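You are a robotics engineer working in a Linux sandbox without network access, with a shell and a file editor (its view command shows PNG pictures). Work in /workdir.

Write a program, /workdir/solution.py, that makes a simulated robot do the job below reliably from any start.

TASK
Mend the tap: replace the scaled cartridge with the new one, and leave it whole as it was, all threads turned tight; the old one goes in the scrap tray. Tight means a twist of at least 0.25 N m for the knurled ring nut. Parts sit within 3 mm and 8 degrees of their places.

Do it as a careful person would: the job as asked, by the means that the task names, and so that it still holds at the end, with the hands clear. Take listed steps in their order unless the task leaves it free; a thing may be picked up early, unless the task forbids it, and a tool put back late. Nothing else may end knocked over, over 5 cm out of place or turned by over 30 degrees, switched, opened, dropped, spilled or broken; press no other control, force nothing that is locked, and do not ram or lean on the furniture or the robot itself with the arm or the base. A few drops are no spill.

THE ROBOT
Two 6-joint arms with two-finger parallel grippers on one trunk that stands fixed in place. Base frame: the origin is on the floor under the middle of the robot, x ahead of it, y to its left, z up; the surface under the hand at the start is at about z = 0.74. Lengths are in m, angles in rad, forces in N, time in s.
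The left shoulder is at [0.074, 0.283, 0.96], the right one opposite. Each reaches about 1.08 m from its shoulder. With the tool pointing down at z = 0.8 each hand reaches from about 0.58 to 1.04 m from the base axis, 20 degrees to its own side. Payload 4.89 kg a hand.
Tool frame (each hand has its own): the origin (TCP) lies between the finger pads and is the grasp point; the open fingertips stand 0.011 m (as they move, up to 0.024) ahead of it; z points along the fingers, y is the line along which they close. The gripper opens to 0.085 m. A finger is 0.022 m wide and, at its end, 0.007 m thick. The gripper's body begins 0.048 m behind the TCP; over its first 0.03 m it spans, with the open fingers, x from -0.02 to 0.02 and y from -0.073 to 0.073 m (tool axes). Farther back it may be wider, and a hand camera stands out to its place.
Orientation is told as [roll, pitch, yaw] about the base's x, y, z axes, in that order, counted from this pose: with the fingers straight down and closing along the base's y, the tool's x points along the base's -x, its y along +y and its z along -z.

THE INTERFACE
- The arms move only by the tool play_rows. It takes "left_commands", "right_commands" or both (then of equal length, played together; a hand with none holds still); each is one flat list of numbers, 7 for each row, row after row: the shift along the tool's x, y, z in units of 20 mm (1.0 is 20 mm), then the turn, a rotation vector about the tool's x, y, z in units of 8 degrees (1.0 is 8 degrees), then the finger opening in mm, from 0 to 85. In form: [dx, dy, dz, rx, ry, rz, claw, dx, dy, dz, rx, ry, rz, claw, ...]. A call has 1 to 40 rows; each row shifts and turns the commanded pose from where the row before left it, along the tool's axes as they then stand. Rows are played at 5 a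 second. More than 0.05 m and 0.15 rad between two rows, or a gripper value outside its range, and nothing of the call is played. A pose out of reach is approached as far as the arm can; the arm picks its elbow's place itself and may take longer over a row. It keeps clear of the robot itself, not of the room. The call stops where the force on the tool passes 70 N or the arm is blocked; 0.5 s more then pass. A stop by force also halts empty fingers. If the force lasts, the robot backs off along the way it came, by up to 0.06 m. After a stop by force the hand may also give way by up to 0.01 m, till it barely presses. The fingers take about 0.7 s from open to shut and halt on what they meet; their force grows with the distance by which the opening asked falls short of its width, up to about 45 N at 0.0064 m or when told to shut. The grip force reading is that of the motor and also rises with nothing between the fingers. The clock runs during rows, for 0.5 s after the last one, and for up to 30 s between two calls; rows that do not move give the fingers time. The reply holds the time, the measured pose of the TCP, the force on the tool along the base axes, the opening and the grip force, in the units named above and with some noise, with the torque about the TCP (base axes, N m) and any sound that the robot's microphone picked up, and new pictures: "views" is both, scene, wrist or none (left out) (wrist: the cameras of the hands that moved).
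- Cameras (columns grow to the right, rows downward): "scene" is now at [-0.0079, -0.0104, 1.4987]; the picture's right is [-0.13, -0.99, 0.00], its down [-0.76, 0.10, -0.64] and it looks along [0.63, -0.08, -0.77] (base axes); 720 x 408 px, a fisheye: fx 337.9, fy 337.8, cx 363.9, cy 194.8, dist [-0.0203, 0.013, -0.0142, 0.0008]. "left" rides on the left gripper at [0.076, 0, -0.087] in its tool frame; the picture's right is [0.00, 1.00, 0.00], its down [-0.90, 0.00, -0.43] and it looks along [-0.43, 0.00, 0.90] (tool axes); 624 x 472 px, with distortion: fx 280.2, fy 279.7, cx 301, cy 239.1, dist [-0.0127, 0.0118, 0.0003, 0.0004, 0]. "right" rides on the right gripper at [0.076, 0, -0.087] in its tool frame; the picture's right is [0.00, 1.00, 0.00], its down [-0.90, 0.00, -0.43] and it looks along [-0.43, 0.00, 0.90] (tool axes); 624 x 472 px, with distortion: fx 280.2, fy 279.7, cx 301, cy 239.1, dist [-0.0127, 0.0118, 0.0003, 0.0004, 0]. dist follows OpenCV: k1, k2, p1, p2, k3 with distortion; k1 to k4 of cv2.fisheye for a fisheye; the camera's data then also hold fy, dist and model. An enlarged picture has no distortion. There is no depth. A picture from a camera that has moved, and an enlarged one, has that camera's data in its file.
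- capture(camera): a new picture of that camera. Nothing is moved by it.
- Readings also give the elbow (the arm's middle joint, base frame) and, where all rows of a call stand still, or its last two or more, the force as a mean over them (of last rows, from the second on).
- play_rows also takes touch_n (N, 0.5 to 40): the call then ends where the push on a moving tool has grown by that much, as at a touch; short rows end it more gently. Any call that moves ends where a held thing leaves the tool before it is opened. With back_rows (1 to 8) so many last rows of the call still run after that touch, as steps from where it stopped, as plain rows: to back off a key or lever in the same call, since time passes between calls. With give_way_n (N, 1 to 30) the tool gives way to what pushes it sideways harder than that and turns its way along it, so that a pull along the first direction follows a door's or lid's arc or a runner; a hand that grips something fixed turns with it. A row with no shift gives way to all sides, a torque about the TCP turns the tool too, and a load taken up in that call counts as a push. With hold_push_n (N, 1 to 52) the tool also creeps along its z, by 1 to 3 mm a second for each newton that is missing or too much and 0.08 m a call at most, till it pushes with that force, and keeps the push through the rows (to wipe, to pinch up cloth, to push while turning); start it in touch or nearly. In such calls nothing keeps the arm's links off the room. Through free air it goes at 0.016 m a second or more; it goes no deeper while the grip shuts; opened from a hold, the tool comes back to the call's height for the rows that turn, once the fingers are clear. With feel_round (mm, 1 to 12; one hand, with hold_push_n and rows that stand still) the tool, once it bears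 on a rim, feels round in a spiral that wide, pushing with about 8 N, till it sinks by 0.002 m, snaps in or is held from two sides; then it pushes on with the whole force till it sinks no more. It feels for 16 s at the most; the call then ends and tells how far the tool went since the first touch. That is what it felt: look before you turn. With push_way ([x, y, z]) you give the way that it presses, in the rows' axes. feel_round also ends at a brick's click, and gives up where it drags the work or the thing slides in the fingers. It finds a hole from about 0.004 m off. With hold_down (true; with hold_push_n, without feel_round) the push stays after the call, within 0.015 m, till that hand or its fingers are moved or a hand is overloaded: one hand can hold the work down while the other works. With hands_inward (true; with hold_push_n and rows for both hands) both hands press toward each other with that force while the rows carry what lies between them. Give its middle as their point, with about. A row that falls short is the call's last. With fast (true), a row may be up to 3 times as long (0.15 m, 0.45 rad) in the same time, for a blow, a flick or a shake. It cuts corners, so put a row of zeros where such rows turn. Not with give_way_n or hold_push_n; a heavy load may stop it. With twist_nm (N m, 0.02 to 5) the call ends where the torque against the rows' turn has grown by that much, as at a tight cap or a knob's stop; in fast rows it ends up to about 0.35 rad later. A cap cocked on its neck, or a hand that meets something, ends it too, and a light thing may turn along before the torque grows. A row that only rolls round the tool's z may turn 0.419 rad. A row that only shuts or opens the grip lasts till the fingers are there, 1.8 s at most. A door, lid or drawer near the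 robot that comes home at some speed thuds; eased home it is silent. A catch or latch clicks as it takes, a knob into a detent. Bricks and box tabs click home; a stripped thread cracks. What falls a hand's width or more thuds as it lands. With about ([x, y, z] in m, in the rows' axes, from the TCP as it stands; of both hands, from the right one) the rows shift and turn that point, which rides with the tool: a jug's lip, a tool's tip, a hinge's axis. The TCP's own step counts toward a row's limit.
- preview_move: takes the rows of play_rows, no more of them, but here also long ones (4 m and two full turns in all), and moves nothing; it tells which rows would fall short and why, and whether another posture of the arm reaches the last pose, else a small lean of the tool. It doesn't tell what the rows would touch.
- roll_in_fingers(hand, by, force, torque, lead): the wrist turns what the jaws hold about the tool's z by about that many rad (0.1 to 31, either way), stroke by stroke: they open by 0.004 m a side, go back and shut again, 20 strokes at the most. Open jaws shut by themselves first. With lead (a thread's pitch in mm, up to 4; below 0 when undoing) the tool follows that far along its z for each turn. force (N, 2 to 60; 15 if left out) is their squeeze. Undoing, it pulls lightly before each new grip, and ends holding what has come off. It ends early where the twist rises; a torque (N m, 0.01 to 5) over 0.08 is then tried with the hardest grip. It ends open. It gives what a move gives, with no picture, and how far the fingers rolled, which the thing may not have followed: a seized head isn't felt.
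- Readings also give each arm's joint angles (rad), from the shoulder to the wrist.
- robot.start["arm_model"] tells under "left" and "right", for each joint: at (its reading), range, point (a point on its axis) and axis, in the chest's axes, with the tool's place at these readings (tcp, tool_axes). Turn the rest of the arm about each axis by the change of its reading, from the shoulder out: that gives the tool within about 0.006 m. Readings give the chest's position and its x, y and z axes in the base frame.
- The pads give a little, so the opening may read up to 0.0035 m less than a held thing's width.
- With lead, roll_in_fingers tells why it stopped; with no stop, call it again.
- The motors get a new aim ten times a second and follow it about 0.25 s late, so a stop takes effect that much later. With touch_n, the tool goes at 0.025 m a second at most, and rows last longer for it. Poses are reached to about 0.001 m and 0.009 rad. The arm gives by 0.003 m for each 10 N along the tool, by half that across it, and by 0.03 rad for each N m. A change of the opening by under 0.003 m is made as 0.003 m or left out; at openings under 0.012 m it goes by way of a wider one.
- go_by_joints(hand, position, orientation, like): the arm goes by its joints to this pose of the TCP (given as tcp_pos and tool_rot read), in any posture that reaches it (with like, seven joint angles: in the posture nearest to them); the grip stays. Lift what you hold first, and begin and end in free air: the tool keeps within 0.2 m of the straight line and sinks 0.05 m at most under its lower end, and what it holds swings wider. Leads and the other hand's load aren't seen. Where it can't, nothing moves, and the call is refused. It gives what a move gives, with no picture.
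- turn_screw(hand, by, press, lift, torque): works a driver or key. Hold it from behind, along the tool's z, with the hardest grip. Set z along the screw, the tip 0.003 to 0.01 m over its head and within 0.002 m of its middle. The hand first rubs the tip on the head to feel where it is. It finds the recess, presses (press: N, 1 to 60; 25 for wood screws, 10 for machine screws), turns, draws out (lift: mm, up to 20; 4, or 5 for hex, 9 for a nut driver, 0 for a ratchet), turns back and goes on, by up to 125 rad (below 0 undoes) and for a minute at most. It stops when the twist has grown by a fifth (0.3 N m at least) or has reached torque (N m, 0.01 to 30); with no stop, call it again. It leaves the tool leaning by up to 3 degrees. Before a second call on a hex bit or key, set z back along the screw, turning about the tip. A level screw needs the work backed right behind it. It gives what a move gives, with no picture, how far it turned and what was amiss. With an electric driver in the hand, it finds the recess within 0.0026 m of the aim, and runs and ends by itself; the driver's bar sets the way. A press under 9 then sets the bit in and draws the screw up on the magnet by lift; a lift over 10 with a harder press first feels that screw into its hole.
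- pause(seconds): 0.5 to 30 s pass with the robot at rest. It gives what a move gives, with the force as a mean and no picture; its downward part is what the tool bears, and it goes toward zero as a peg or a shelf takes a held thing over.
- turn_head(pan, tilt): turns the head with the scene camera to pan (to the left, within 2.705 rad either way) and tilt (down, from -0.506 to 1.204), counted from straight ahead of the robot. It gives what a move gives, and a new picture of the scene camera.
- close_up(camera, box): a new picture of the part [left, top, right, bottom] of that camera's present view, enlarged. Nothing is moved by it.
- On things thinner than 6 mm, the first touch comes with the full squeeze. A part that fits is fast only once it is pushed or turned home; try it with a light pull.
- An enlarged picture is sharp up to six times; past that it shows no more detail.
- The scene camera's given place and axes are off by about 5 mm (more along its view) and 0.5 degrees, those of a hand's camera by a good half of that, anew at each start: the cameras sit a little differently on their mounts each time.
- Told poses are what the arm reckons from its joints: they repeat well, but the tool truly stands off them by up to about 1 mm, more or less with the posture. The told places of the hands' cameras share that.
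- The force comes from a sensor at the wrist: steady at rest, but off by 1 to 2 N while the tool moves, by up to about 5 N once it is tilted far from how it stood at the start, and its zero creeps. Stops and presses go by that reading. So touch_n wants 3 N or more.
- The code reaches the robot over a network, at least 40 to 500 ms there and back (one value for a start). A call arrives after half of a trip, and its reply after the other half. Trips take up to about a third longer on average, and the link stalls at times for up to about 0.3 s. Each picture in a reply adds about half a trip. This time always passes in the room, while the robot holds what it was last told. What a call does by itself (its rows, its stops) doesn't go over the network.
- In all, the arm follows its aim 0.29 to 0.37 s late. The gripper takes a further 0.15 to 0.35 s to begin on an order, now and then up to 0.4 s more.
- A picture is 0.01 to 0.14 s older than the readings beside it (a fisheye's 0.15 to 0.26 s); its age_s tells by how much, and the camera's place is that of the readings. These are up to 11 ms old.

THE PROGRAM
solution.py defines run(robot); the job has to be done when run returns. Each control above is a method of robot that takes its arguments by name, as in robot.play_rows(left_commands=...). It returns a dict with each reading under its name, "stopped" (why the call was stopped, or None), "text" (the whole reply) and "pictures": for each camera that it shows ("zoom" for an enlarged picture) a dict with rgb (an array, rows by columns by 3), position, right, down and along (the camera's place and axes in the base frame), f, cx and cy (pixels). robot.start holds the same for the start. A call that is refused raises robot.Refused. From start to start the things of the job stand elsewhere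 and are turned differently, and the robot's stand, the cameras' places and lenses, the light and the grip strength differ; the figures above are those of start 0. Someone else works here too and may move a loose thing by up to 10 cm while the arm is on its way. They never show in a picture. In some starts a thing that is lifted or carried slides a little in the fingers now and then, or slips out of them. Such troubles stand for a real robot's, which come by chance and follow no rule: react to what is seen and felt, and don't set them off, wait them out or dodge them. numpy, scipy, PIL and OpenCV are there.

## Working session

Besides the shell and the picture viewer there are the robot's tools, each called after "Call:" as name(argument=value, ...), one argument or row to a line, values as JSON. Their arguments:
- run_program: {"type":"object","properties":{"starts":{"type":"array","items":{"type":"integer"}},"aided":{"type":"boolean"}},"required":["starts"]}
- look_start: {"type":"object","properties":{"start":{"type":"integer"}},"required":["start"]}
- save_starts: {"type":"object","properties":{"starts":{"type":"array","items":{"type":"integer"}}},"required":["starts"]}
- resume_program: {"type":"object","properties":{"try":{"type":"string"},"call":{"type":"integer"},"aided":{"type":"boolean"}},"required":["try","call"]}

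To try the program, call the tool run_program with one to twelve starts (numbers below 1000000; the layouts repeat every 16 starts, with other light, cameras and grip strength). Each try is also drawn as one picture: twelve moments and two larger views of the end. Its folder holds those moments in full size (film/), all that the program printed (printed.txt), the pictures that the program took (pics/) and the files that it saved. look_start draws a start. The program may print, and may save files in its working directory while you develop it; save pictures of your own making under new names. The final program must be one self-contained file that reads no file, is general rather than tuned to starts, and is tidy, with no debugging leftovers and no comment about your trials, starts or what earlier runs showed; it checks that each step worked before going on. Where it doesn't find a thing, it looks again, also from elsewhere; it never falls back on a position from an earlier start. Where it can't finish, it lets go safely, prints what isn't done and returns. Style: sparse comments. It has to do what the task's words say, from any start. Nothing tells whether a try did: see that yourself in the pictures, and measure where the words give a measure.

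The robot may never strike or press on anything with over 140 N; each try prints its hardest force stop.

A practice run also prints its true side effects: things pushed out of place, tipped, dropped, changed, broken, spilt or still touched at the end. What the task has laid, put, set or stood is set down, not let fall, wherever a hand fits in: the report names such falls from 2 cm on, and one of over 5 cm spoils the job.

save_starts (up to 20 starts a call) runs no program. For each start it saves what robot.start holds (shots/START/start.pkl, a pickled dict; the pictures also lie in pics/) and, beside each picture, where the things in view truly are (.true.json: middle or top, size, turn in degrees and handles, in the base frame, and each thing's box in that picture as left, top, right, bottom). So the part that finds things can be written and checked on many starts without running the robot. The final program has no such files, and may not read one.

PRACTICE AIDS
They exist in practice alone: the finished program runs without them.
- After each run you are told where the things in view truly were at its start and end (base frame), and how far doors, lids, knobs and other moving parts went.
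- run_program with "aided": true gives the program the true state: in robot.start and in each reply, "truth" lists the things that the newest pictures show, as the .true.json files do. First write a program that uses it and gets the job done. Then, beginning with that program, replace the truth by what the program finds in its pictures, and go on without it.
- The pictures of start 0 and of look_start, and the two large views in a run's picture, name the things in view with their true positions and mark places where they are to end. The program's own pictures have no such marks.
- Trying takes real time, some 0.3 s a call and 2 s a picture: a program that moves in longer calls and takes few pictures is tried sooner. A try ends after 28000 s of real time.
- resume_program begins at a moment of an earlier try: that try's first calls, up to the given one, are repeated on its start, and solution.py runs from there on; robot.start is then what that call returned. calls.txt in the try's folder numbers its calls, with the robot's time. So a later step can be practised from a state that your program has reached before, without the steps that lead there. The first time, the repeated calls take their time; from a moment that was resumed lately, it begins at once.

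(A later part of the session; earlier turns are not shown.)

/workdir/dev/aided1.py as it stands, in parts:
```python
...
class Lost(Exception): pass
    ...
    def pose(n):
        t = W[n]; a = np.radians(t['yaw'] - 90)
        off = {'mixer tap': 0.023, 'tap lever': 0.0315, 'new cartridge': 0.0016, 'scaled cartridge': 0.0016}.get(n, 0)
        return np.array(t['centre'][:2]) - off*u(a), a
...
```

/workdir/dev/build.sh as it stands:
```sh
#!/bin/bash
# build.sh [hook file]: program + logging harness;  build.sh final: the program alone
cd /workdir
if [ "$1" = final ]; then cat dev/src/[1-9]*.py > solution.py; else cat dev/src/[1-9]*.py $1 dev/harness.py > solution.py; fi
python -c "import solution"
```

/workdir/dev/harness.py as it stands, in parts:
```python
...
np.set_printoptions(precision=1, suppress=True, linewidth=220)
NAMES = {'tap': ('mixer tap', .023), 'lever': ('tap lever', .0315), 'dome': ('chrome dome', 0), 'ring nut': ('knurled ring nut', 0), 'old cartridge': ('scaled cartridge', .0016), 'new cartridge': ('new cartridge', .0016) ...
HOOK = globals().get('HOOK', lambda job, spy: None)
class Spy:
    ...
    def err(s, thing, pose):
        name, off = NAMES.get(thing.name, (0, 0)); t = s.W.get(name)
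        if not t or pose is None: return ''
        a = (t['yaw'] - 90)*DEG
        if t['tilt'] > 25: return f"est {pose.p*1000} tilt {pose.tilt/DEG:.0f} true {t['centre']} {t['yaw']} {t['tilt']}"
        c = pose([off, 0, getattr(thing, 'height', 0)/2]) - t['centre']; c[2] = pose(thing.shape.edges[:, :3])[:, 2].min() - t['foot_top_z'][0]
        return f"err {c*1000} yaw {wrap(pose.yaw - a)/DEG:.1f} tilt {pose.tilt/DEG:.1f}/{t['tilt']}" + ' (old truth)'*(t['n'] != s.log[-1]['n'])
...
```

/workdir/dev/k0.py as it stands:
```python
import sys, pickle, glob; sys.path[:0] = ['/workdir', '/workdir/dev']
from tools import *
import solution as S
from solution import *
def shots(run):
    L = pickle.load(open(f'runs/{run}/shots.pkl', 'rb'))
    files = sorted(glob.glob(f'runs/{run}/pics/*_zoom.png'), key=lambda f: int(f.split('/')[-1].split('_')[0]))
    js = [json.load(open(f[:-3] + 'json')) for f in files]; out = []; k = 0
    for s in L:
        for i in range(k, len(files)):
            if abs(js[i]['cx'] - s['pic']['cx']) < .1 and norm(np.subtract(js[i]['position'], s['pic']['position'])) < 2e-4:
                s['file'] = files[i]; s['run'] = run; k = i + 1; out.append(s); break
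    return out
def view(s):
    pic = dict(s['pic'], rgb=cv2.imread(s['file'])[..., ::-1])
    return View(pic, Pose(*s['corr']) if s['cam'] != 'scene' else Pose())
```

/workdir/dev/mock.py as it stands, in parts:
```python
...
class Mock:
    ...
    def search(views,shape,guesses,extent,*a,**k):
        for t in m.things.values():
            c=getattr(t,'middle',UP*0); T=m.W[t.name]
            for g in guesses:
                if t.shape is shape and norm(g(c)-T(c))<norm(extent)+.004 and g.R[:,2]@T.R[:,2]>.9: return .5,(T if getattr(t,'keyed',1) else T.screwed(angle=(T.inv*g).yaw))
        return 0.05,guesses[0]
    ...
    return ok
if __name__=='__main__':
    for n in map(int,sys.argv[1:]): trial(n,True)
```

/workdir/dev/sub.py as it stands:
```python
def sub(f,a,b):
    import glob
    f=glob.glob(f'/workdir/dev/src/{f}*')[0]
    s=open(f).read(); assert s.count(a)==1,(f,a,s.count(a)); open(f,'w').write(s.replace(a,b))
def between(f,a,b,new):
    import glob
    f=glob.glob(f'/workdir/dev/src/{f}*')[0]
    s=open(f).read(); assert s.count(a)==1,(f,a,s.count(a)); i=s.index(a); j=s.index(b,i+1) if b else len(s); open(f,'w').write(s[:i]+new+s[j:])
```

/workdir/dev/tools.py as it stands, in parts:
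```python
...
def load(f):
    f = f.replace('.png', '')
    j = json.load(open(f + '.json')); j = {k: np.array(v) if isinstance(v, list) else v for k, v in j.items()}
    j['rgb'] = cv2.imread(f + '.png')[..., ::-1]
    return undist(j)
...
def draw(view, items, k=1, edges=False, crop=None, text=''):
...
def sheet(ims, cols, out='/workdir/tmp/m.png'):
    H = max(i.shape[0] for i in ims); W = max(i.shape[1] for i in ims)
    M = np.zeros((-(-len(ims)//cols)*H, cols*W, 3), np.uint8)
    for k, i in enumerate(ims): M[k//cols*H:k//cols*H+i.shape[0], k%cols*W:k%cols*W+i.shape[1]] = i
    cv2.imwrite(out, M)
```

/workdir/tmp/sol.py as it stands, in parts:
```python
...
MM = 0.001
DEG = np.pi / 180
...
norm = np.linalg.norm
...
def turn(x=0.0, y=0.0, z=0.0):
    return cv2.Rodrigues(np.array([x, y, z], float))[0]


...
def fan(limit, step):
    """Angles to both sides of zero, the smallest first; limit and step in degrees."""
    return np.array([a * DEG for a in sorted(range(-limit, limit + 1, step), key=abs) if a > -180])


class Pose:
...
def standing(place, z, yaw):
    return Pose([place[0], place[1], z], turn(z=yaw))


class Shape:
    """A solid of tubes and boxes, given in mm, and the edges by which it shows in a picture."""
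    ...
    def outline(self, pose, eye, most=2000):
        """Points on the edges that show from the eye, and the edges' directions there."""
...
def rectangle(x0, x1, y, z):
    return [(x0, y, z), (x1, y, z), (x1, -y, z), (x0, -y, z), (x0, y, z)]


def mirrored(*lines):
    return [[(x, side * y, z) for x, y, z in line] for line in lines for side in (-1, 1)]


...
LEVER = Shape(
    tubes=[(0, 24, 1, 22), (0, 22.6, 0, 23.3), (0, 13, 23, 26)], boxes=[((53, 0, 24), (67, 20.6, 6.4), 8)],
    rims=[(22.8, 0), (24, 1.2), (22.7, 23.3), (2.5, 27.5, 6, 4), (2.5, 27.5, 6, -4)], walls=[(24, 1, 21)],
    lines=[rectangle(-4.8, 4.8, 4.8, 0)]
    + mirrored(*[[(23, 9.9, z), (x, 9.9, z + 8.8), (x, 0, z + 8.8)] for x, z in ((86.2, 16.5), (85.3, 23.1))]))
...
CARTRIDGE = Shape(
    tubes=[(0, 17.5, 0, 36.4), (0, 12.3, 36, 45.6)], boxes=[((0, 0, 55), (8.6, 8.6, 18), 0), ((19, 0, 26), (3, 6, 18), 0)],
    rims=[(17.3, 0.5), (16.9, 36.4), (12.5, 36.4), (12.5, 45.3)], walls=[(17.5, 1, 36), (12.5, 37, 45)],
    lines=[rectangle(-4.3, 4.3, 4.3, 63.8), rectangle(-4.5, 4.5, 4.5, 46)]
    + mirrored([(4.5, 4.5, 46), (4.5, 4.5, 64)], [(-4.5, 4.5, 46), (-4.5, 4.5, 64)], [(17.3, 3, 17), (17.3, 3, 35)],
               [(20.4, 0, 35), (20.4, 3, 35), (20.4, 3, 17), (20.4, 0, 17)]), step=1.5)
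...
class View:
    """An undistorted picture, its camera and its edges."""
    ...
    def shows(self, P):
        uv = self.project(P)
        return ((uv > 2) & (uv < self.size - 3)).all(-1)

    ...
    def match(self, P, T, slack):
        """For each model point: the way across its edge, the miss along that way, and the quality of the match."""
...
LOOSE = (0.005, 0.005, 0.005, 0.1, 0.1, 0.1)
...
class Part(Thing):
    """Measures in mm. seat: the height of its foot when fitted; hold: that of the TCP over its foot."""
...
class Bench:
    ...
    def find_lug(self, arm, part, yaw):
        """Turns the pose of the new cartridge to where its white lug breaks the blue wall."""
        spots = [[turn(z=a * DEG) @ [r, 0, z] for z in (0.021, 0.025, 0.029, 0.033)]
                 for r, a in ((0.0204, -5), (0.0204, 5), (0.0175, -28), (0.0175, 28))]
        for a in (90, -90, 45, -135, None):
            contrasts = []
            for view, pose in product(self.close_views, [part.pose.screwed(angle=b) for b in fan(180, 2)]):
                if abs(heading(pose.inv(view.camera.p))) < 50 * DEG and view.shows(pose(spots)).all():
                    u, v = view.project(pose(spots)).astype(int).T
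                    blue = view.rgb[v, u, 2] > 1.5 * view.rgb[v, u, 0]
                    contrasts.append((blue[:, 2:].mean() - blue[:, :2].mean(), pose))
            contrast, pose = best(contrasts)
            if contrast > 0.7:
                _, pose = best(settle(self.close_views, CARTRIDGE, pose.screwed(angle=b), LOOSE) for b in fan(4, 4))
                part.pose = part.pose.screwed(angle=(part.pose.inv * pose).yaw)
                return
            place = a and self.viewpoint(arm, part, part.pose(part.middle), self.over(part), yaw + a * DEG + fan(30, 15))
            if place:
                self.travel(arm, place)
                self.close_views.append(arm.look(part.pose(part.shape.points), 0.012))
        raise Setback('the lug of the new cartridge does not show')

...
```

View /workdir/tmp/m.png

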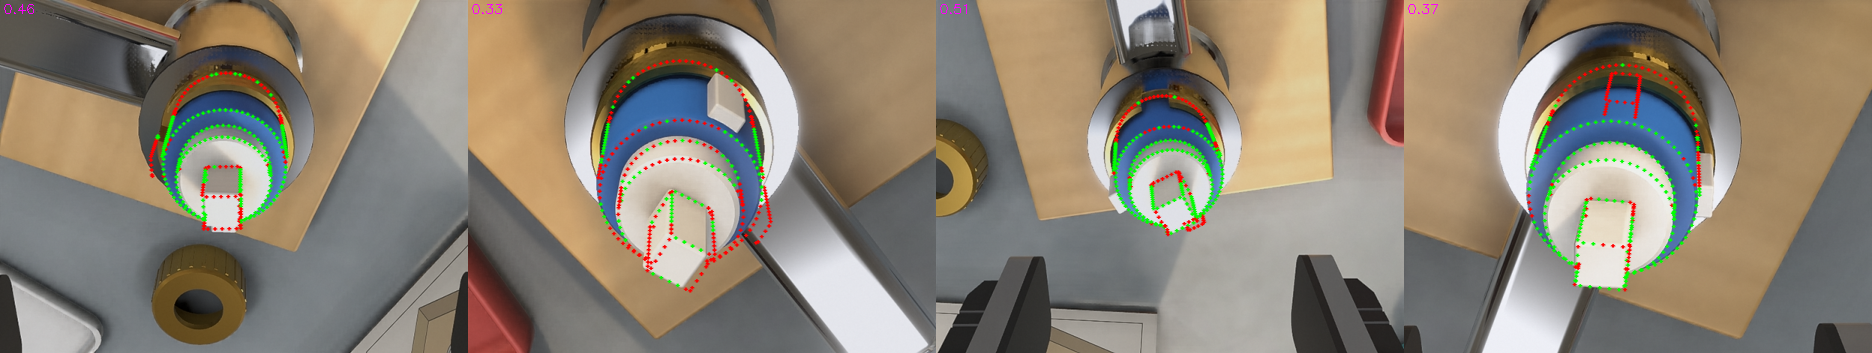

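```bash
cd /workdir && PYTHONPATH=dev python - <<'EOF'
from sub import *
sub(4, "for z in (0.021, 0.025, 0.029, 0.033)]\n                 for r, a in ((0.0204, -5), (0.0204, 5),", "for z in (0.027, 0.029, 0.031, 0.033)]\n                 for r, a in ((0.0195, -6), (0.0195, 6),")
EOF
dev/build.sh; python - <<'EOF'
import sys; sys.path[:0]=['/workdir/dev']
from k0 import *
for run,ns in (('020_start12',(138,141)),('020_start13',(147,150)),('020_start12',(267,270)),('020_start12',(264,267,270))):
    L=[s for s in shots(run) if s['n'] in ns]
    b=Bench.__new__(Bench); b.close_views=[view(s) for s in L]; b.viewpoint=lambda *a:None
    part=Part('new cartridge', CARTRIDGE, 35, 64, 100, 51); part.pose=Pose(*L[-1]['fits'][-1][1:])
    t=L[-1]['truth']['new cartridge']['yaw']-90; y0=part.pose.yaw/DEG
    try: b.find_lug(None,part,0); print(y0,part.pose.yaw/DEG,t)
    except Setback as e: print(e)
EOF
```

```text
-5.402776242732731 -5.402778581593602 -5.0
-17.866402947697495 -17.969274410380844 -16.0
the lug of the new cartridge does not show
-152.1665288242027 121.25101320300111 -239.0
```

Call:
run_program(
  starts=[12,6],
  aided=true,
)

```text
start 12: the program ran to its end; ended at 891 s after 403 calls; force stops 0; side effects: none; picture: runs/021_start12/film.png
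truly, at the start (base frame, m): mixer tap middle [0.762, 0.076, 0.802], turned 100.0 degrees; new cartridge middle [0.771, 0.295, 0.776], turned 85.0 degrees; chrome dome middle [0.74, 0.072, 0.871], turned 100.0 degrees; tap lever middle [0.771, 0.077, 0.906], turned 100.0 degrees; tap scrap top [0.769, -0.108, 0.744], turned 90.0 degrees; leaflet middle [0.491, 0.284, 0.873], turned 88.0 degrees; small teal t-shirt middle [0.497, -0.121, 0.777], its own corners (two of the hem, then the upper outer ends) [[0.427, -0.122, 0.742], [0.481, -0.123, 0.741], [0.524, -0.216, 0.741], [0.437, -0.04, 0.745]], the middle of its top edge [0.588, -0.128, 0.741], 20% lying open
truly, at the end (base frame, m): mixer tap middle [0.761, 0.076, 0.802], turned 100.0 degrees; new cartridge middle [0.739, 0.072, 0.872], turned 100.0 degrees; chrome dome middle [0.738, 0.072, 0.871], turned 110.0 degrees; tap lever middle [0.769, 0.078, 0.906], turned 101.0 degrees; scaled cartridge middle [0.773, -0.112, 0.776], turned 90.0 degrees; tap scrap top [0.769, -0.108, 0.744], turned 90.0 degrees; leaflet middle [0.491, 0.284, 0.873], turned 88.0 degrees
Setback: the dome slipped out of the fingers
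Setback: no hand can get at the dome

start 6: the program ran to its end; ended at 646 s after 353 calls; force stops 0; side effects: none; picture: runs/021_start6/film.png
truly, at the start (base frame, m): mixer tap middle [0.698, -0.011, 0.802], turned 118.0 degrees; new cartridge middle [0.661, 0.223, 0.776], turned 72.0 degrees; chrome dome middle [0.678, -0.022, 0.871], turned 118.0 degrees; tap lever middle [0.706, -0.007, 0.906], turned 118.0 degrees; tap scrap top [0.615, -0.251, 0.744], turned 127.0 degrees; scrap tray middle [0.615, -0.251, 0.754], turned 127.0 degrees; white spares dish middle [0.66, 0.224, 0.746], turned 72.0 degrees; leaflet middle [0.357, 0.107, 0.873], turned 99.0 degrees; small teal t-shirt middle [0.397, -0.221, 0.777], its own corners (two of the hem, then the upper outer ends) [[0.327, -0.222, 0.742], [0.382, -0.223, 0.741], [0.424, -0.315, 0.741], [0.337, -0.14, 0.745]], the middle of its top edge [0.488, -0.228, 0.741], 20% lying open
truly, at the end (base frame, m): mixer tap middle [0.696, -0.01, 0.802], turned 126.0 degrees; new cartridge middle [0.679, -0.022, 0.872], turned 125.0 degrees; chrome dome middle [0.678, -0.023, 0.871], turned -174.0 degrees; tap lever middle [0.703, -0.004, 0.906], turned 126.0 degrees; scaled cartridge middle [0.615, -0.251, 0.776], turned 135.0 degrees; tap scrap top [0.615, -0.251, 0.744], turned 127.0 degrees
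```

```bash
cd /workdir && cat > dev/lg.sh <<'EOF'
#!/bin/bash
grep -v "inspect .* tap\|calibrate" /workdir/runs/$1/log.txt | sed 's/  */ /g; s/\[ /[/g; s/ \]/]/g; s/; the commanded pose is now the measured one//' | cut -c1-${2:-170}
EOF
chmod +x dev/lg.sh; dev/lg.sh 021_start12 260 | sed -n '18,200p'
```

```text
[117 251s] == scrap old cartridge
[123 265s] measure_tap left err [-0.2 0.9 0.] yaw 0.4 tilt 0.0/0 at [738.2 72.8] 10.4 
[141 305s] glance left scrap tray 0.56 err [3.1 0.2 26.8] yaw -89.4 tilt 0.1/0 off [0. 3. -0.] 
[142 305s] check_load left 0.56 seen [0.8 -0.1 -51.9] [-0.1 -0. -0.] held [0. 0. -51.] [0. 0. 0.] err [0.1 1.1 -0.3] yaw -0.2 tilt 0.2/0 
[145 316s] lower left -0.7 at [771.9 -110.5 794.3] 
[148 320s] glance left old cartridge 0.58 err [0.7 1.1 0.4] yaw -0.1 tilt 0.3/0 off [0.1 -0.2 -0.] 
[153 326s] == fit new cartridge
[158 342s] inspect left new cartridge 0.57 err [-0.4 1.1 0.1] yaw -0.1 tilt 0.2/0 
[158 342s] find_lug left new cartridge err [-0.4 1.1 0.2] yaw -0.1 tilt 0.0/0 
[162 354s] == offer left new cartridge
[165 358s] glance left tap 0.36 err [0.3 -0.2 -0.9] yaw 0.6 tilt 0.7/0 off [0.5 -1.2 0.1] 
[166 358s] check_load left 0.53 seen [0.5 -0.9 -51.2] [-0.3 -0. -0.] held [0. 0. -51.] [0. 0. 0.] err [0.3 0.5 -0.4] yaw -0.4 tilt 0.1/0 
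[169 367s] lower left 8.7 at [738.2 73.3 899.7] 
[173 373s] press left z 0.8901 F 20.6
[181 389s] press left z 0.9268 F 27.4
[183 392s] prove_seat left new cartridge 0.0 
[188 404s] measure_tap left err [-0.2 0.8 0.] yaw 0.4 tilt 0.0/0 at [738.1 72.7] 10.4 
[193 410s] == fit ring nut
[198 425s] inspect left ring nut 0.38 err [0.2 0.9 -1.1] yaw 0.2 tilt 1.0/0 
[203 438s] == offer left ring nut
[206 445s] glance left tap 0.30 err [-0.4 2.2 -1.2] yaw 0.4 tilt 0.8/0 off [-0.2 1.4 0.2] 
[207 445s] check_load left 0.63 seen [-0.5 -0.1 -23.9] [-0.5 -0.6 60.] held [0. 0. -24.5] [0. 0. 60.] err [0.2 0.8 -1.2] yaw -0.2 tilt 0.2/0 
[210 455s] lower left 5.6 at [738.3 72.6 884.6] 
[210 455s] == screw_on left
[243 532s] prove_seat left ring nut 0.0 
[248 543s] measure_tap left err [-0.4 0.8 0.] yaw 0.1 tilt 0.0/0 at [737.9 72.7] 10.1 
[253 549s] == fit dome
[258 565s] inspect left dome 0.43 err [0. 1.1 0.2] yaw 0.2 tilt 0.3/0 
[263 578s] ! {'stopped': 'stopped in row 6 (left hand): the held thing left the tool'}
[263 578s] PRINT Setback: the dome slipped out of the fingers
[271 587s] == seek dome
[271 587s] likely_places dome [(0.8, 0.44), (0.45, -0.66), (0.76, -0.52), (0.74, 0.07), (0.78, -0.66), (0.69, 0.2), (0.77, 0.3), (0.8, -0.54), (0.82, -0.11), (0.74, -0.12), (0.83, 0.41), (0.88, 0.09), (0.77, -0.11), (0.81, 0.08), (0.78, 0.01), (0.76, 0.13), (0
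[275 606s] inspect left dome 0.39 err [-0.6 1. 0.3] yaw -10.0 tilt 0.4/0 
[275 606s] == fit dome
[275 606s] PRINT Setback: no hand can get at the dome
[283 617s] == seek dome
[283 617s] likely_places dome [(0.74, -0.48), (0.75, -0.54), (0.76, -0.6), (0.74, 0.07), (0.77, -0.66), (0.81, 0.44), (0.41, -0.71), (0.61, -0.44), (0.69, 0.2), (0.77, 0.23), (0.77, 0.3), (0.74, -0.43), (0.82, -0.11), (0.74, -0.1), (0.76, -0.07), (0.88, 0.09),
[286 628s] inspect right dome 0.01 err [-122.4 -922.1 0.3] yaw 50.1 tilt 89.9/0 
[290 637s] inspect right dome 0.06 err [-49. -990.7 4.3] yaw 77.9 tilt 91.8/0 
[296 652s] inspect right dome 0.19 err [-91.8 -1038.5 -17.7] yaw -100.1 tilt 89.6/0 
[303 673s] inspect left dome 0.21 err [-88. -342.2 103.9] yaw -0.1 tilt 0.7/0 
[309 688s] inspect right dome 0.02 err [-69.9 -1089. 12.5] yaw 81.2 tilt 90.4/0 
[316 708s] inspect left dome 0.38 err [-0.7 1.1 0.1] yaw -10.0 tilt 0.2/0 
[316 708s] == fit dome
[322 722s] measure_tap left err [-1.2 0.7 0.] yaw 0.2 tilt 0.0/0 at [737.2 72.6] 10.2 
[328 736s] inspect left dome 0.43 err [-0.7 1.1 0.1] yaw -10.0 tilt 0.1/0 
[333 749s] == offer left dome
[336 754s] glance left tap 0.30 err [0.4 0.1 -0.6] yaw 0.1 tilt 0.5/0 off [1.6 -0.6 0.2] 
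[337 754s] check_load left 0.56 seen [-1. 0.4 -25.2] [-0.1 -0.4 -0.] held [0. 0. -25.3] [0. 0. 0.] err [-0.2 1.1 0.] yaw -9.7 tilt 0.1/0 
[340 764s] lower left 1.5 at [738. 72.6 878.8] 
[342 767s] ! {'heard': 'snap'}
[342 767s] press left z 0.8775 F 19.4
[350 782s] press left z 0.9112 F 26.7
[351 784s] ! {'stopped': 'stopped in row 3 (left hand): the held thing left the tool'}
[353 788s] prove_seat left dome 0.0 
[357 798s] measure_tap left err [-0.2 1. 0.] yaw 0.2 tilt 0.0/0 at [738.1 72.9] 10.2 
[362 804s] == fit lever
[367 820s] inspect left lever 0.39 err [-0.8 -0.4 -3.] yaw -0.3 tilt 3.8/0 
[371 831s] == offer left lever
[374 836s] glance left tap 0.37 err [0.4 0. -0.5] yaw 0.0 tilt 0.5/0 off [0.6 -0.9 0.2] 
[375 836s] check_load left 0.39 seen [1.8 -0.3 -24.] [-0. -3.6 0.1] held [0. 0. -23.2] [0. 0. 0.] err [-1. 0.1 -1.5] yaw -1.0 tilt 0.2/0 
[377 842s] lower left 9.1 at [737.8 72.6 922.3] 
[380 848s] press left z 0.9122 F 19.7
[388 862s] press left z 0.9403 F 26.9
[389 864s] ! {'heard': 'snap'}
[390 865s] press left z 0.9393 F 40.7
[392 869s] prove_seat left lever 0.0 
[398 883s] measure_tap left err [-0.9 0.8 0.] yaw -0.1 tilt 0.0/0 at [737.5 72.9] 9.9 
[403 889s] END cpu 37
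```

View /workdir/runs/021_start12/film.png

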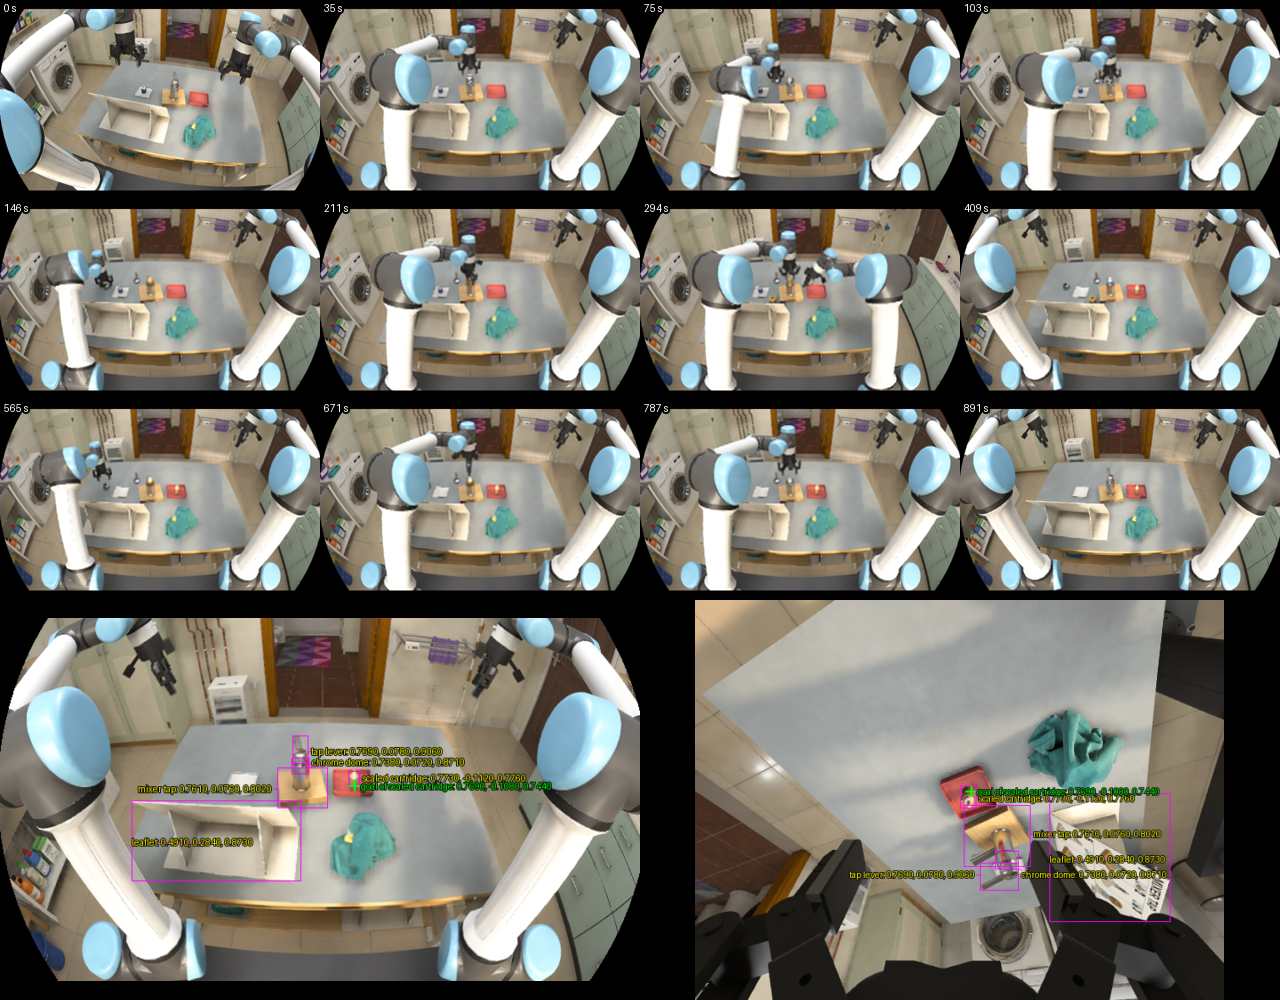

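```bash
cd /workdir && dev/lg.sh 021_start6 | grep -v "measure_tap\|glance\|press" | tail -42; cat >> dev/k0.py <<'EOF'
def history(run):
    snaps, hist = pickle.load(open(f'runs/{run}/snaps.pkl', 'rb'))
    return snaps, [[View(dict(rgb=cv2.imdecode(im, 1), f=f, cx=m[0], cy=m[1], position=p, right=R[:, 0], down=R[:, 1], along=R[:, 2])) for im, f, m, p, R in h] for h in hist]
EOF
python - <<'EOF'
import sys; sys.path[:0]=['/workdir/dev']
from k0 import *
sn,H=history('021_start12'); print(len(H))
ims=[v.rgb[...,::-1] for v in H[7]]
for a,b in ((6,7),(1,2)):
    for p,q in zip(H[a],H[b]):
        c=np.subtract(*[np.log(cv2.GaussianBlur(v.rgb,(0,0),1.5)+25.) for v in(p,q)]); d=norm(c-np.median(c,(0,1)),axis=2)
        print((p.camera.inv*q.camera).p*1000,(p.camera.inv*q.camera).rotvec/DEG)
        ims.append(cv2.applyColorMap(np.uint8(np.clip(d/.4,0,1)*255),cv2.COLORMAP_JET))
sheet(ims,3)
EOF
```

```text
[40 67s] == take_off dome
[53 98s] ! {'heard': 'pop'}
[61 111s] check_load right 0.52 seen [-0.9 0.2 -23.2] [-0. -0.5 0.] held [-0.8 0.1 -22.8] [-0. -0.5 0.] err [-0. -0.4 1.8] yaw 0.2 tilt 0.5/0 
[63 115s] lower right 2.3 at [596.1 115.4 765.1] 
[71 123s] == take_off ring nut
[103 196s] check_load right 0.64 seen [-0.2 0.7 -23.9] [-0.1 -0.5 0.] held [0. 0. -24.5] [0. 0. 0.] err [0.2 0.2 1.1] yaw 29.5 tilt 0.2/0 
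[105 201s] lower right 1.4 at [835.2 -224.7 765.9] 
[113 208s] == scrap old cartridge
[137 251s] check_load right 0.59 seen [0.9 -0.3 -50.4] [0. -0.5 -0.] held [0. 0. -51.] [0. 0. 0.] err [0.3 -0.1 0.7] yaw 0.2 tilt 0.2/0 
[140 260s] lower right 0.5 at [614.4 -252.2 795.5] 
[148 266s] == fit new cartridge
[160 295s] inspect left new cartridge 0.47 err [-0.3 2.5 0.8] yaw 87.6 tilt 0.1/0 
[160 295s] find_lug left new cartridge err [0.7 0.5 0.8] yaw 0.7 tilt 0.0/0 
[165 306s] == offer left new cartridge
[169 311s] check_load left 0.53 seen [1.1 0.3 -52.] [-0.2 0.1 0.] held [0. 0. -51.] [0. 0. 0.] err [-0.5 -0.2 1.5] yaw 1.6 tilt 0.0/0 
[171 316s] lower left 10.0 at [677.4 -22.5 901.] 
[185 336s] prove_seat left new cartridge 0.0 
[196 355s] == fit ring nut
[208 380s] inspect right ring nut 0.52 err [0.5 0.5 0.8] yaw 29.2 tilt 0.5/0 
[213 390s] == offer right ring nut
[216 395s] check_load right 0.63 seen [-0.9 0.3 -24.4] [-0.2 -0.7 30.] held [0. 0. -24.5] [0. 0. 30.] err [-0.8 -0. 1.2] yaw 29.4 tilt 0.3/0 
[218 402s] lower right 9.5 at [677.9 -22.8 888.5] 
[218 402s] == screw_on right
[251 468s] prove_seat right ring nut 0.0 
[261 482s] == fit dome
[272 505s] inspect left dome 0.37 err [-0.5 -0. 0.8] yaw 0.3 tilt 0.3/0 
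[276 514s] == offer left dome
[280 519s] check_load left 0.50 seen [-0.2 -0. -24.8] [0.3 0.2 60.] held [0. 0. -25.3] [0. 0. 60.] err [-0.2 0.1 0.2] yaw 0.8 tilt 0.4/1 
[282 524s] lower left 28.2 at [679.2 -22.7 905.5] 
[283 530s] ! {'stopped': 'stopped in row 2 (left hand): it sank and bears again, or is held from two sides'}
[283 530s] feel {"left joints allow a turn about the tool's z of": [4.014, -1.92], 'the left tool went since the first touch': [-0.002, -0.0006, -0.0258]}
[285 533s] ! {'heard': 'snap'}
[294 547s] ! {'stopped': 'stopped in row 3 (left hand): the held thing left the tool'}
[296 549s] prove_seat left dome 0.0 
[307 569s] == fit lever
[318 592s] inspect right lever 0.33 err [-0.9 0.3 -1.] yaw 0.5 tilt 1.3/0 
[322 601s] == offer right lever
[326 605s] check_load right 0.37 seen [1.8 0.7 -23.9] [-0. -2.2 -1.1] held [0. 0. -23.2] [0. 0. 0.] err [-0.4 0.2 -0.2] yaw 0.5 tilt 0.1/0 
[329 610s] lower right 10.3 at [678.2 -23.6 923.5] 
[341 627s] ! {'heard': 'snap'}
[344 631s] prove_seat right lever 0.0 
[353 646s] END cpu 23
11
[0. 0. 0.] [0. 0. 0.]
[-0.9 -0.1  1. ] [ 0.2  0.1 -0.2]
[ 0. -0. -0.] [-0.  0. -0.]
[0. 0. 0.] [0. 0. 0.]
[ 1.2 -2.   0.5] [-0.3 -0.1  0.2]
[-0.9 -0.4  0.1] [ 0.1  0.3 -0.3]
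```

View /workdir/tmp/m.png

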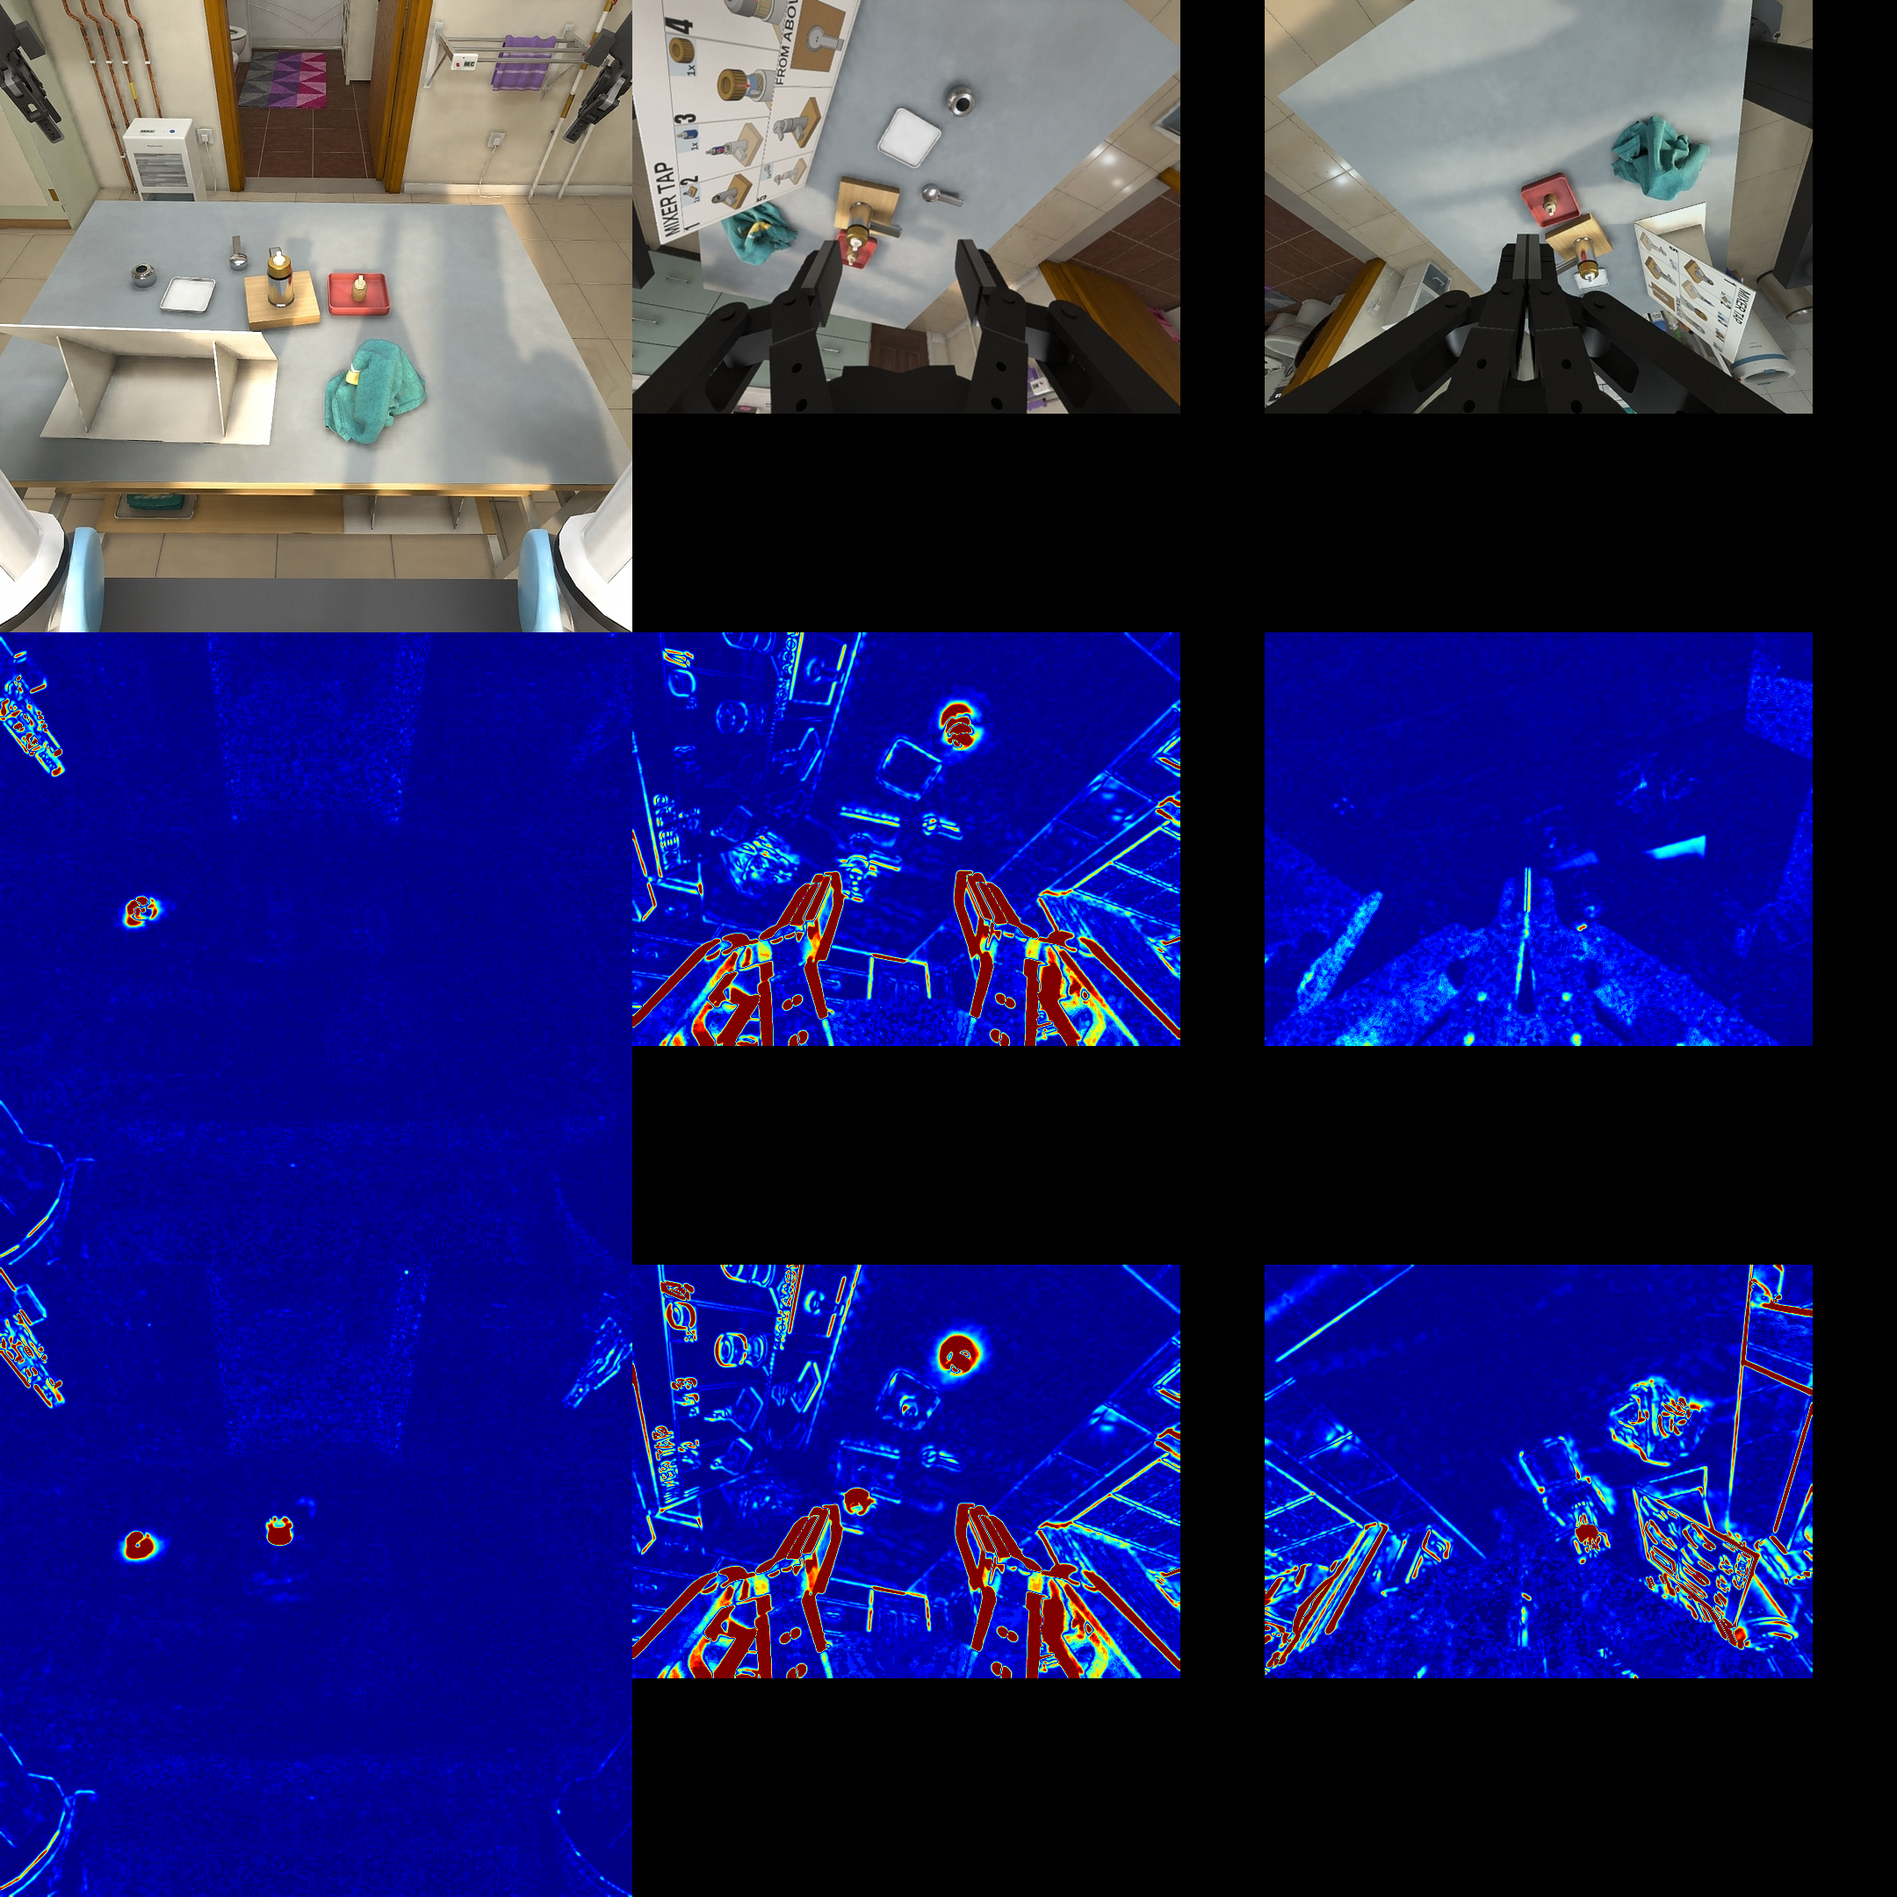

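```bash
cd /workdir && cat > dev/k1.py <<'EOF'
from k0 import *
import os
NAMES = {'lever': ('tap lever', .0315), 'dome': ('chrome dome', 0), 'ring nut': ('knurled ring nut', 0), 'old cartridge': ('scaled cartridge', .0016), 'new cartridge': ('new cartridge', .0016)}
def truth(s, name):
    k, off = NAMES[name]; t = s['truth'].get(k)
    if not t or t['tilt'] > 1: return None
    a = (t['yaw'] - 90)*DEG
    return standing(np.array(t['centre']) - turn(z=a) @ [off, 0, 0], t['foot_top_z'][0], a)
def groups(name, runs):
    out = []
    for run in runs:
        prev = None
        for s in shots(run):
            T = truth(s, name)
            if s['cam'] == 'scene' or T is None or s['truth'][NAMES[name][0]]['n'] != s['n'] or not s['ctx']: continue
            hp = s['hand'][0]; kind = s['ctx'][-1]
            inhand = s['held'] and s['held'][0] == name
            if s['held'] and not (inhand and kind == 'check_load'): continue
            if name in s['stack'] and s['stack'][-1] != name: continue
            if norm((hp - T.p)[:2]) > .05 or hp[2] - T.p[2] > .16 or 'seek' in s['ctx']: continue
            v = view(s)
            if prev and kind == 'inspect' and prev['kind'] == 'inspect' and s['n'] - prev['n'] < 5 and len(prev['views']) == 1: prev['views'].append(v)
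            else: prev = dict(views=[v], T=T, kind=kind, n=s['n'], run=run, hand=Pose(*s['hand'][:2]), ontap=name in s['stack']); out.append(prev)
    return out
def lever(p):
    return Shape(tubes=[(0, 24, 1, 21), (0, 22.4, 0, 23), (0, 13, 23, 26)], boxes=[((53, 0, 24), (67, 20.6, 6.4), 8)],
        rims=[(22.8, 0), (p[0], p[1]), (p[2], p[3]), (p[4], p[5]), (p[6], p[7], p[8], p[9]), (p[6], p[7], p[8], -p[9])], walls=[(p[10], 1, 21)],
        lines=[rectangle(-4.8, 4.8, 4.8, 0)] + mirrored(*[[(23, y, z), (x, y, z + 8.8), (x, 0, z + 8.8)] for x, y, z in ((p[11], p[12], p[13]), (p[14], p[15], p[16]))]))
def total(G, shape):
    t = 0
    for g in G:
        for v in g['views']:
            P, T = shape.outline(g['pose'], v.camera.p); k = v.shows(P); t += v.match(P[k], T[k], .25*MM)[2].mean()
    return t/sum(len(g['views']) for g in G)
def optimise(G, make, p, rounds=3, steps=(-1, -.6, -.3, -.15, .15, .3, .6, 1)):
    p = np.array(p, float); p0 = p.copy()
    for it in range(rounds):
        sh = make(p)
        for g in G: g['pose'] = search(g['views'], sh, [g['T']], (.002, .002, 0), MM, (.002, .002, 6e-5, 1e-5, 1e-5, .001))[1]
        for i in range(len(p)):
            c = [(total(G, make(p + d*np.eye(len(p))[i])) - 1e-4*(p[i] + d - p0[i])**2, d) for d in (0, *steps)]; p[i] += max(c)[1]
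        print(it, round(max(c)[0], 3), p.round(2).tolist(), flush=True)
    return p
def report(G, shape):
    for kind in ('inspect', 'check_load'):
        E = []
        for g in G:
            if g['kind'] != kind: continue
            T = g['T']
            if kind == 'inspect': sc, q = search(g['views'], shape, [T + [.001, .001, 0]], (.003, .003, .003), 1.5*MM, LOOSE); A = T.R
            else: A = g['hand'].R; sc, q = search(g['views'], shape, [g['hand']*Pose(R=turn(y=l))*g['hand'].inv*T for l in fan(24, 4)], (.014, 0, .018), MM, (.005, .0005, .005, .005, .05, .05 if len(shape.boxes) == 1 else .001), A, keep=8)
            E.append([sc*100, *(q.p - T.p) @ A*1000, *Pose(R=q.R @ T.R.T).rotvec @ A/DEG])
        if E: print(kind, len(E), 'mean', np.mean(E, 0).round(1), 'sd', np.std(E, 0).round(1), 'min', np.min(E, 0)[0].round())
RUNS = [r for r in sorted(os.listdir('runs')) if r >= '019' and os.path.exists(f'runs/{r}/shots.pkl')]
if __name__ == '__main__':
    G = groups('lever', RUNS); print([(g['kind'], len(g['views'])) for g in G]); report(G, LEVER)
    p = optimise(G, lever, [24, 1.2, 24, 20.5, 22.7, 23.3, 2.5, 27.5, 6, 4, 24, 86.2, 10.5, 16.5, 85.3, 10.5, 23.1]); report(G, lever(p))
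EOF
time PYTHONPATH=dev python dev/k1.py
```

```text
Traceback (most recent call last):
  File "/workdir/dev/k1.py", line 1, in <module>
    from k0 import *
  File "/workdir/dev/k0.py", line 2, in <module>
    from tools import *
  File "/workdir/dev/tools.py", line 1, in <module>
    import json, pickle, glob, cv2, numpy as np
ModuleNotFoundError: No module named 'cv2'

real	0m0.033s
user	0m0.031s
sys	0m0.000s
```

```bash
cd /workdir && time python dev/k1.py
```

```text
[('inspect', 2), ('check_load', 1), ('glance', 1), ('inspect', 2), ('check_load', 1), ('glance', 1), ('inspect', 2), ('check_load', 1), ('glance', 1), ('inspect', 2), ('check_load', 1), ('inspect', 2), ('inspect', 2), ('check_load', 1), ('glance', 1), ('inspect', 2), ('check_load', 1), ('inspect', 2)]
inspect 8 mean [38.3 -0.   0.4 -0.9 -0.  -1.3 -0.3] sd [3.1 0.4 0.7 1.  1.5 1.7 0.5] min 31.0
check_load 6 mean [38.4  1.2  0.4 -2.  -0.1 -2.9 -0.4] sd [2.6 0.5 0.3 1.  0.1 0.4 0.4] min 35.0
0 0.373 [23.0, 1.2, 23.7, 20.8, 22.1, 23.15, 2.5, 27.35, 5.7, 4.0, 23.4, 87.2, 11.1, 17.5, 84.3, 10.5, 22.8]
1 0.41 [23.15, 1.2, 23.4, 21.1, 21.95, 23.15, 2.35, 26.75, 5.55, 4.0, 23.55, 86.9, 11.1, 17.5, 84.3, 10.5, 22.8]
2 0.42 [23.0, 1.2, 23.4, 21.1, 21.8, 23.3, 2.5, 26.6, 5.4, 4.0, 23.55, 86.9, 11.1, 17.5, 84.3, 10.5, 22.65]
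inspect 8 mean [43.4 -0.3  0.3 -0.  -0.5  0.1  0.2] sd [2.9 0.2 0.6 0.9 0.8 0.5 0.2] min 38.0
check_load 6 mean [41.4  3.5  0.2 -3.3 -0.   4.9  0.1] sd [4.6 5.7 0.2 5.7 0.1 6.5 0.4] min 36.0
real	0m26.533s
user	0m24.866s
sys	0m0.680s
```

```bash
cd /workdir && cat > dev/k2.py <<'EOF'
from k1 import *
G = groups('lever', RUNS); sh = lever([23.0, 1.2, 23.4, 21.1, 21.8, 23.3, 2.5, 26.6, 5.4, 4.0, 23.55, 86.9, 11.1, 17.5, 84.3, 10.5, 22.65]); ims=[]; im2=[]
for g in G:
    if g['kind']!='check_load': continue
    T=g['T']; A=g['hand'].R; sp=(.005, .0005, .005, .005, .05, .05)
    sc, q = search(g['views'], sh, [g['hand']*Pose(R=turn(y=l))*g['hand'].inv*T for l in fan(24, 4)], (.014, 0, .018), MM, sp, A, keep=8)
    s0,q0=search(g['views'], sh, [T], (.001,0,.001), MM, sp, A)
    for s_,q_ in((sc,q),(s0,q0)): print(round(s_,2),(q_.p - T.p) @ A*1000, Pose(R=q_.R @ T.R.T).rotvec @ A/DEG,end=' | ')
    print()
    ims.append(draw(g['views'][0],[(sh,q)],edges=True,crop=400)); im2.append(draw(g['views'][0],[(sh,q0)],crop=400))
sheet(ims[:4]+im2[:4],4)
EOF
python dev/k2.py
```

```text
0.38 [ 12.4   0.3 -11.8] [-0.1 13.8  0.3] | 0.41 [-0.4  0.7 -1. ] [-0.1 -0.3  0.1] | 
0.47 [-0.7  0.2  1.1] [ 0.  -0.2 -0.2] | 0.47 [-0.7  0.2  1.1] [ 0.  -0.2 -0.2] | 
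0.36 [ 10.5   0.3 -10.6] [-0.1 14.3  0.4] | 0.32 [-1.5  0.7 -1. ] [-0.1  1.8 -0.3] | 
0.36 [-0.9  0.6 -1.2] [-0.1  2.8 -0.6] | 0.4 [-1.1  0.6  0.3] [-0.1  0.9  0.1] | 
0.45 [-0.1 -0.   0.9] [ 0.  -0.4  0.6] | 0.45 [-0.  -0.   0.9] [ 0.  -0.5  0.6] | 
0.46 [-0.3  0.2  1.8] [ 0.  -0.6  0.3] | 0.46 [-0.3  0.2  1.8] [ 0.  -0.6  0.3] | 
```

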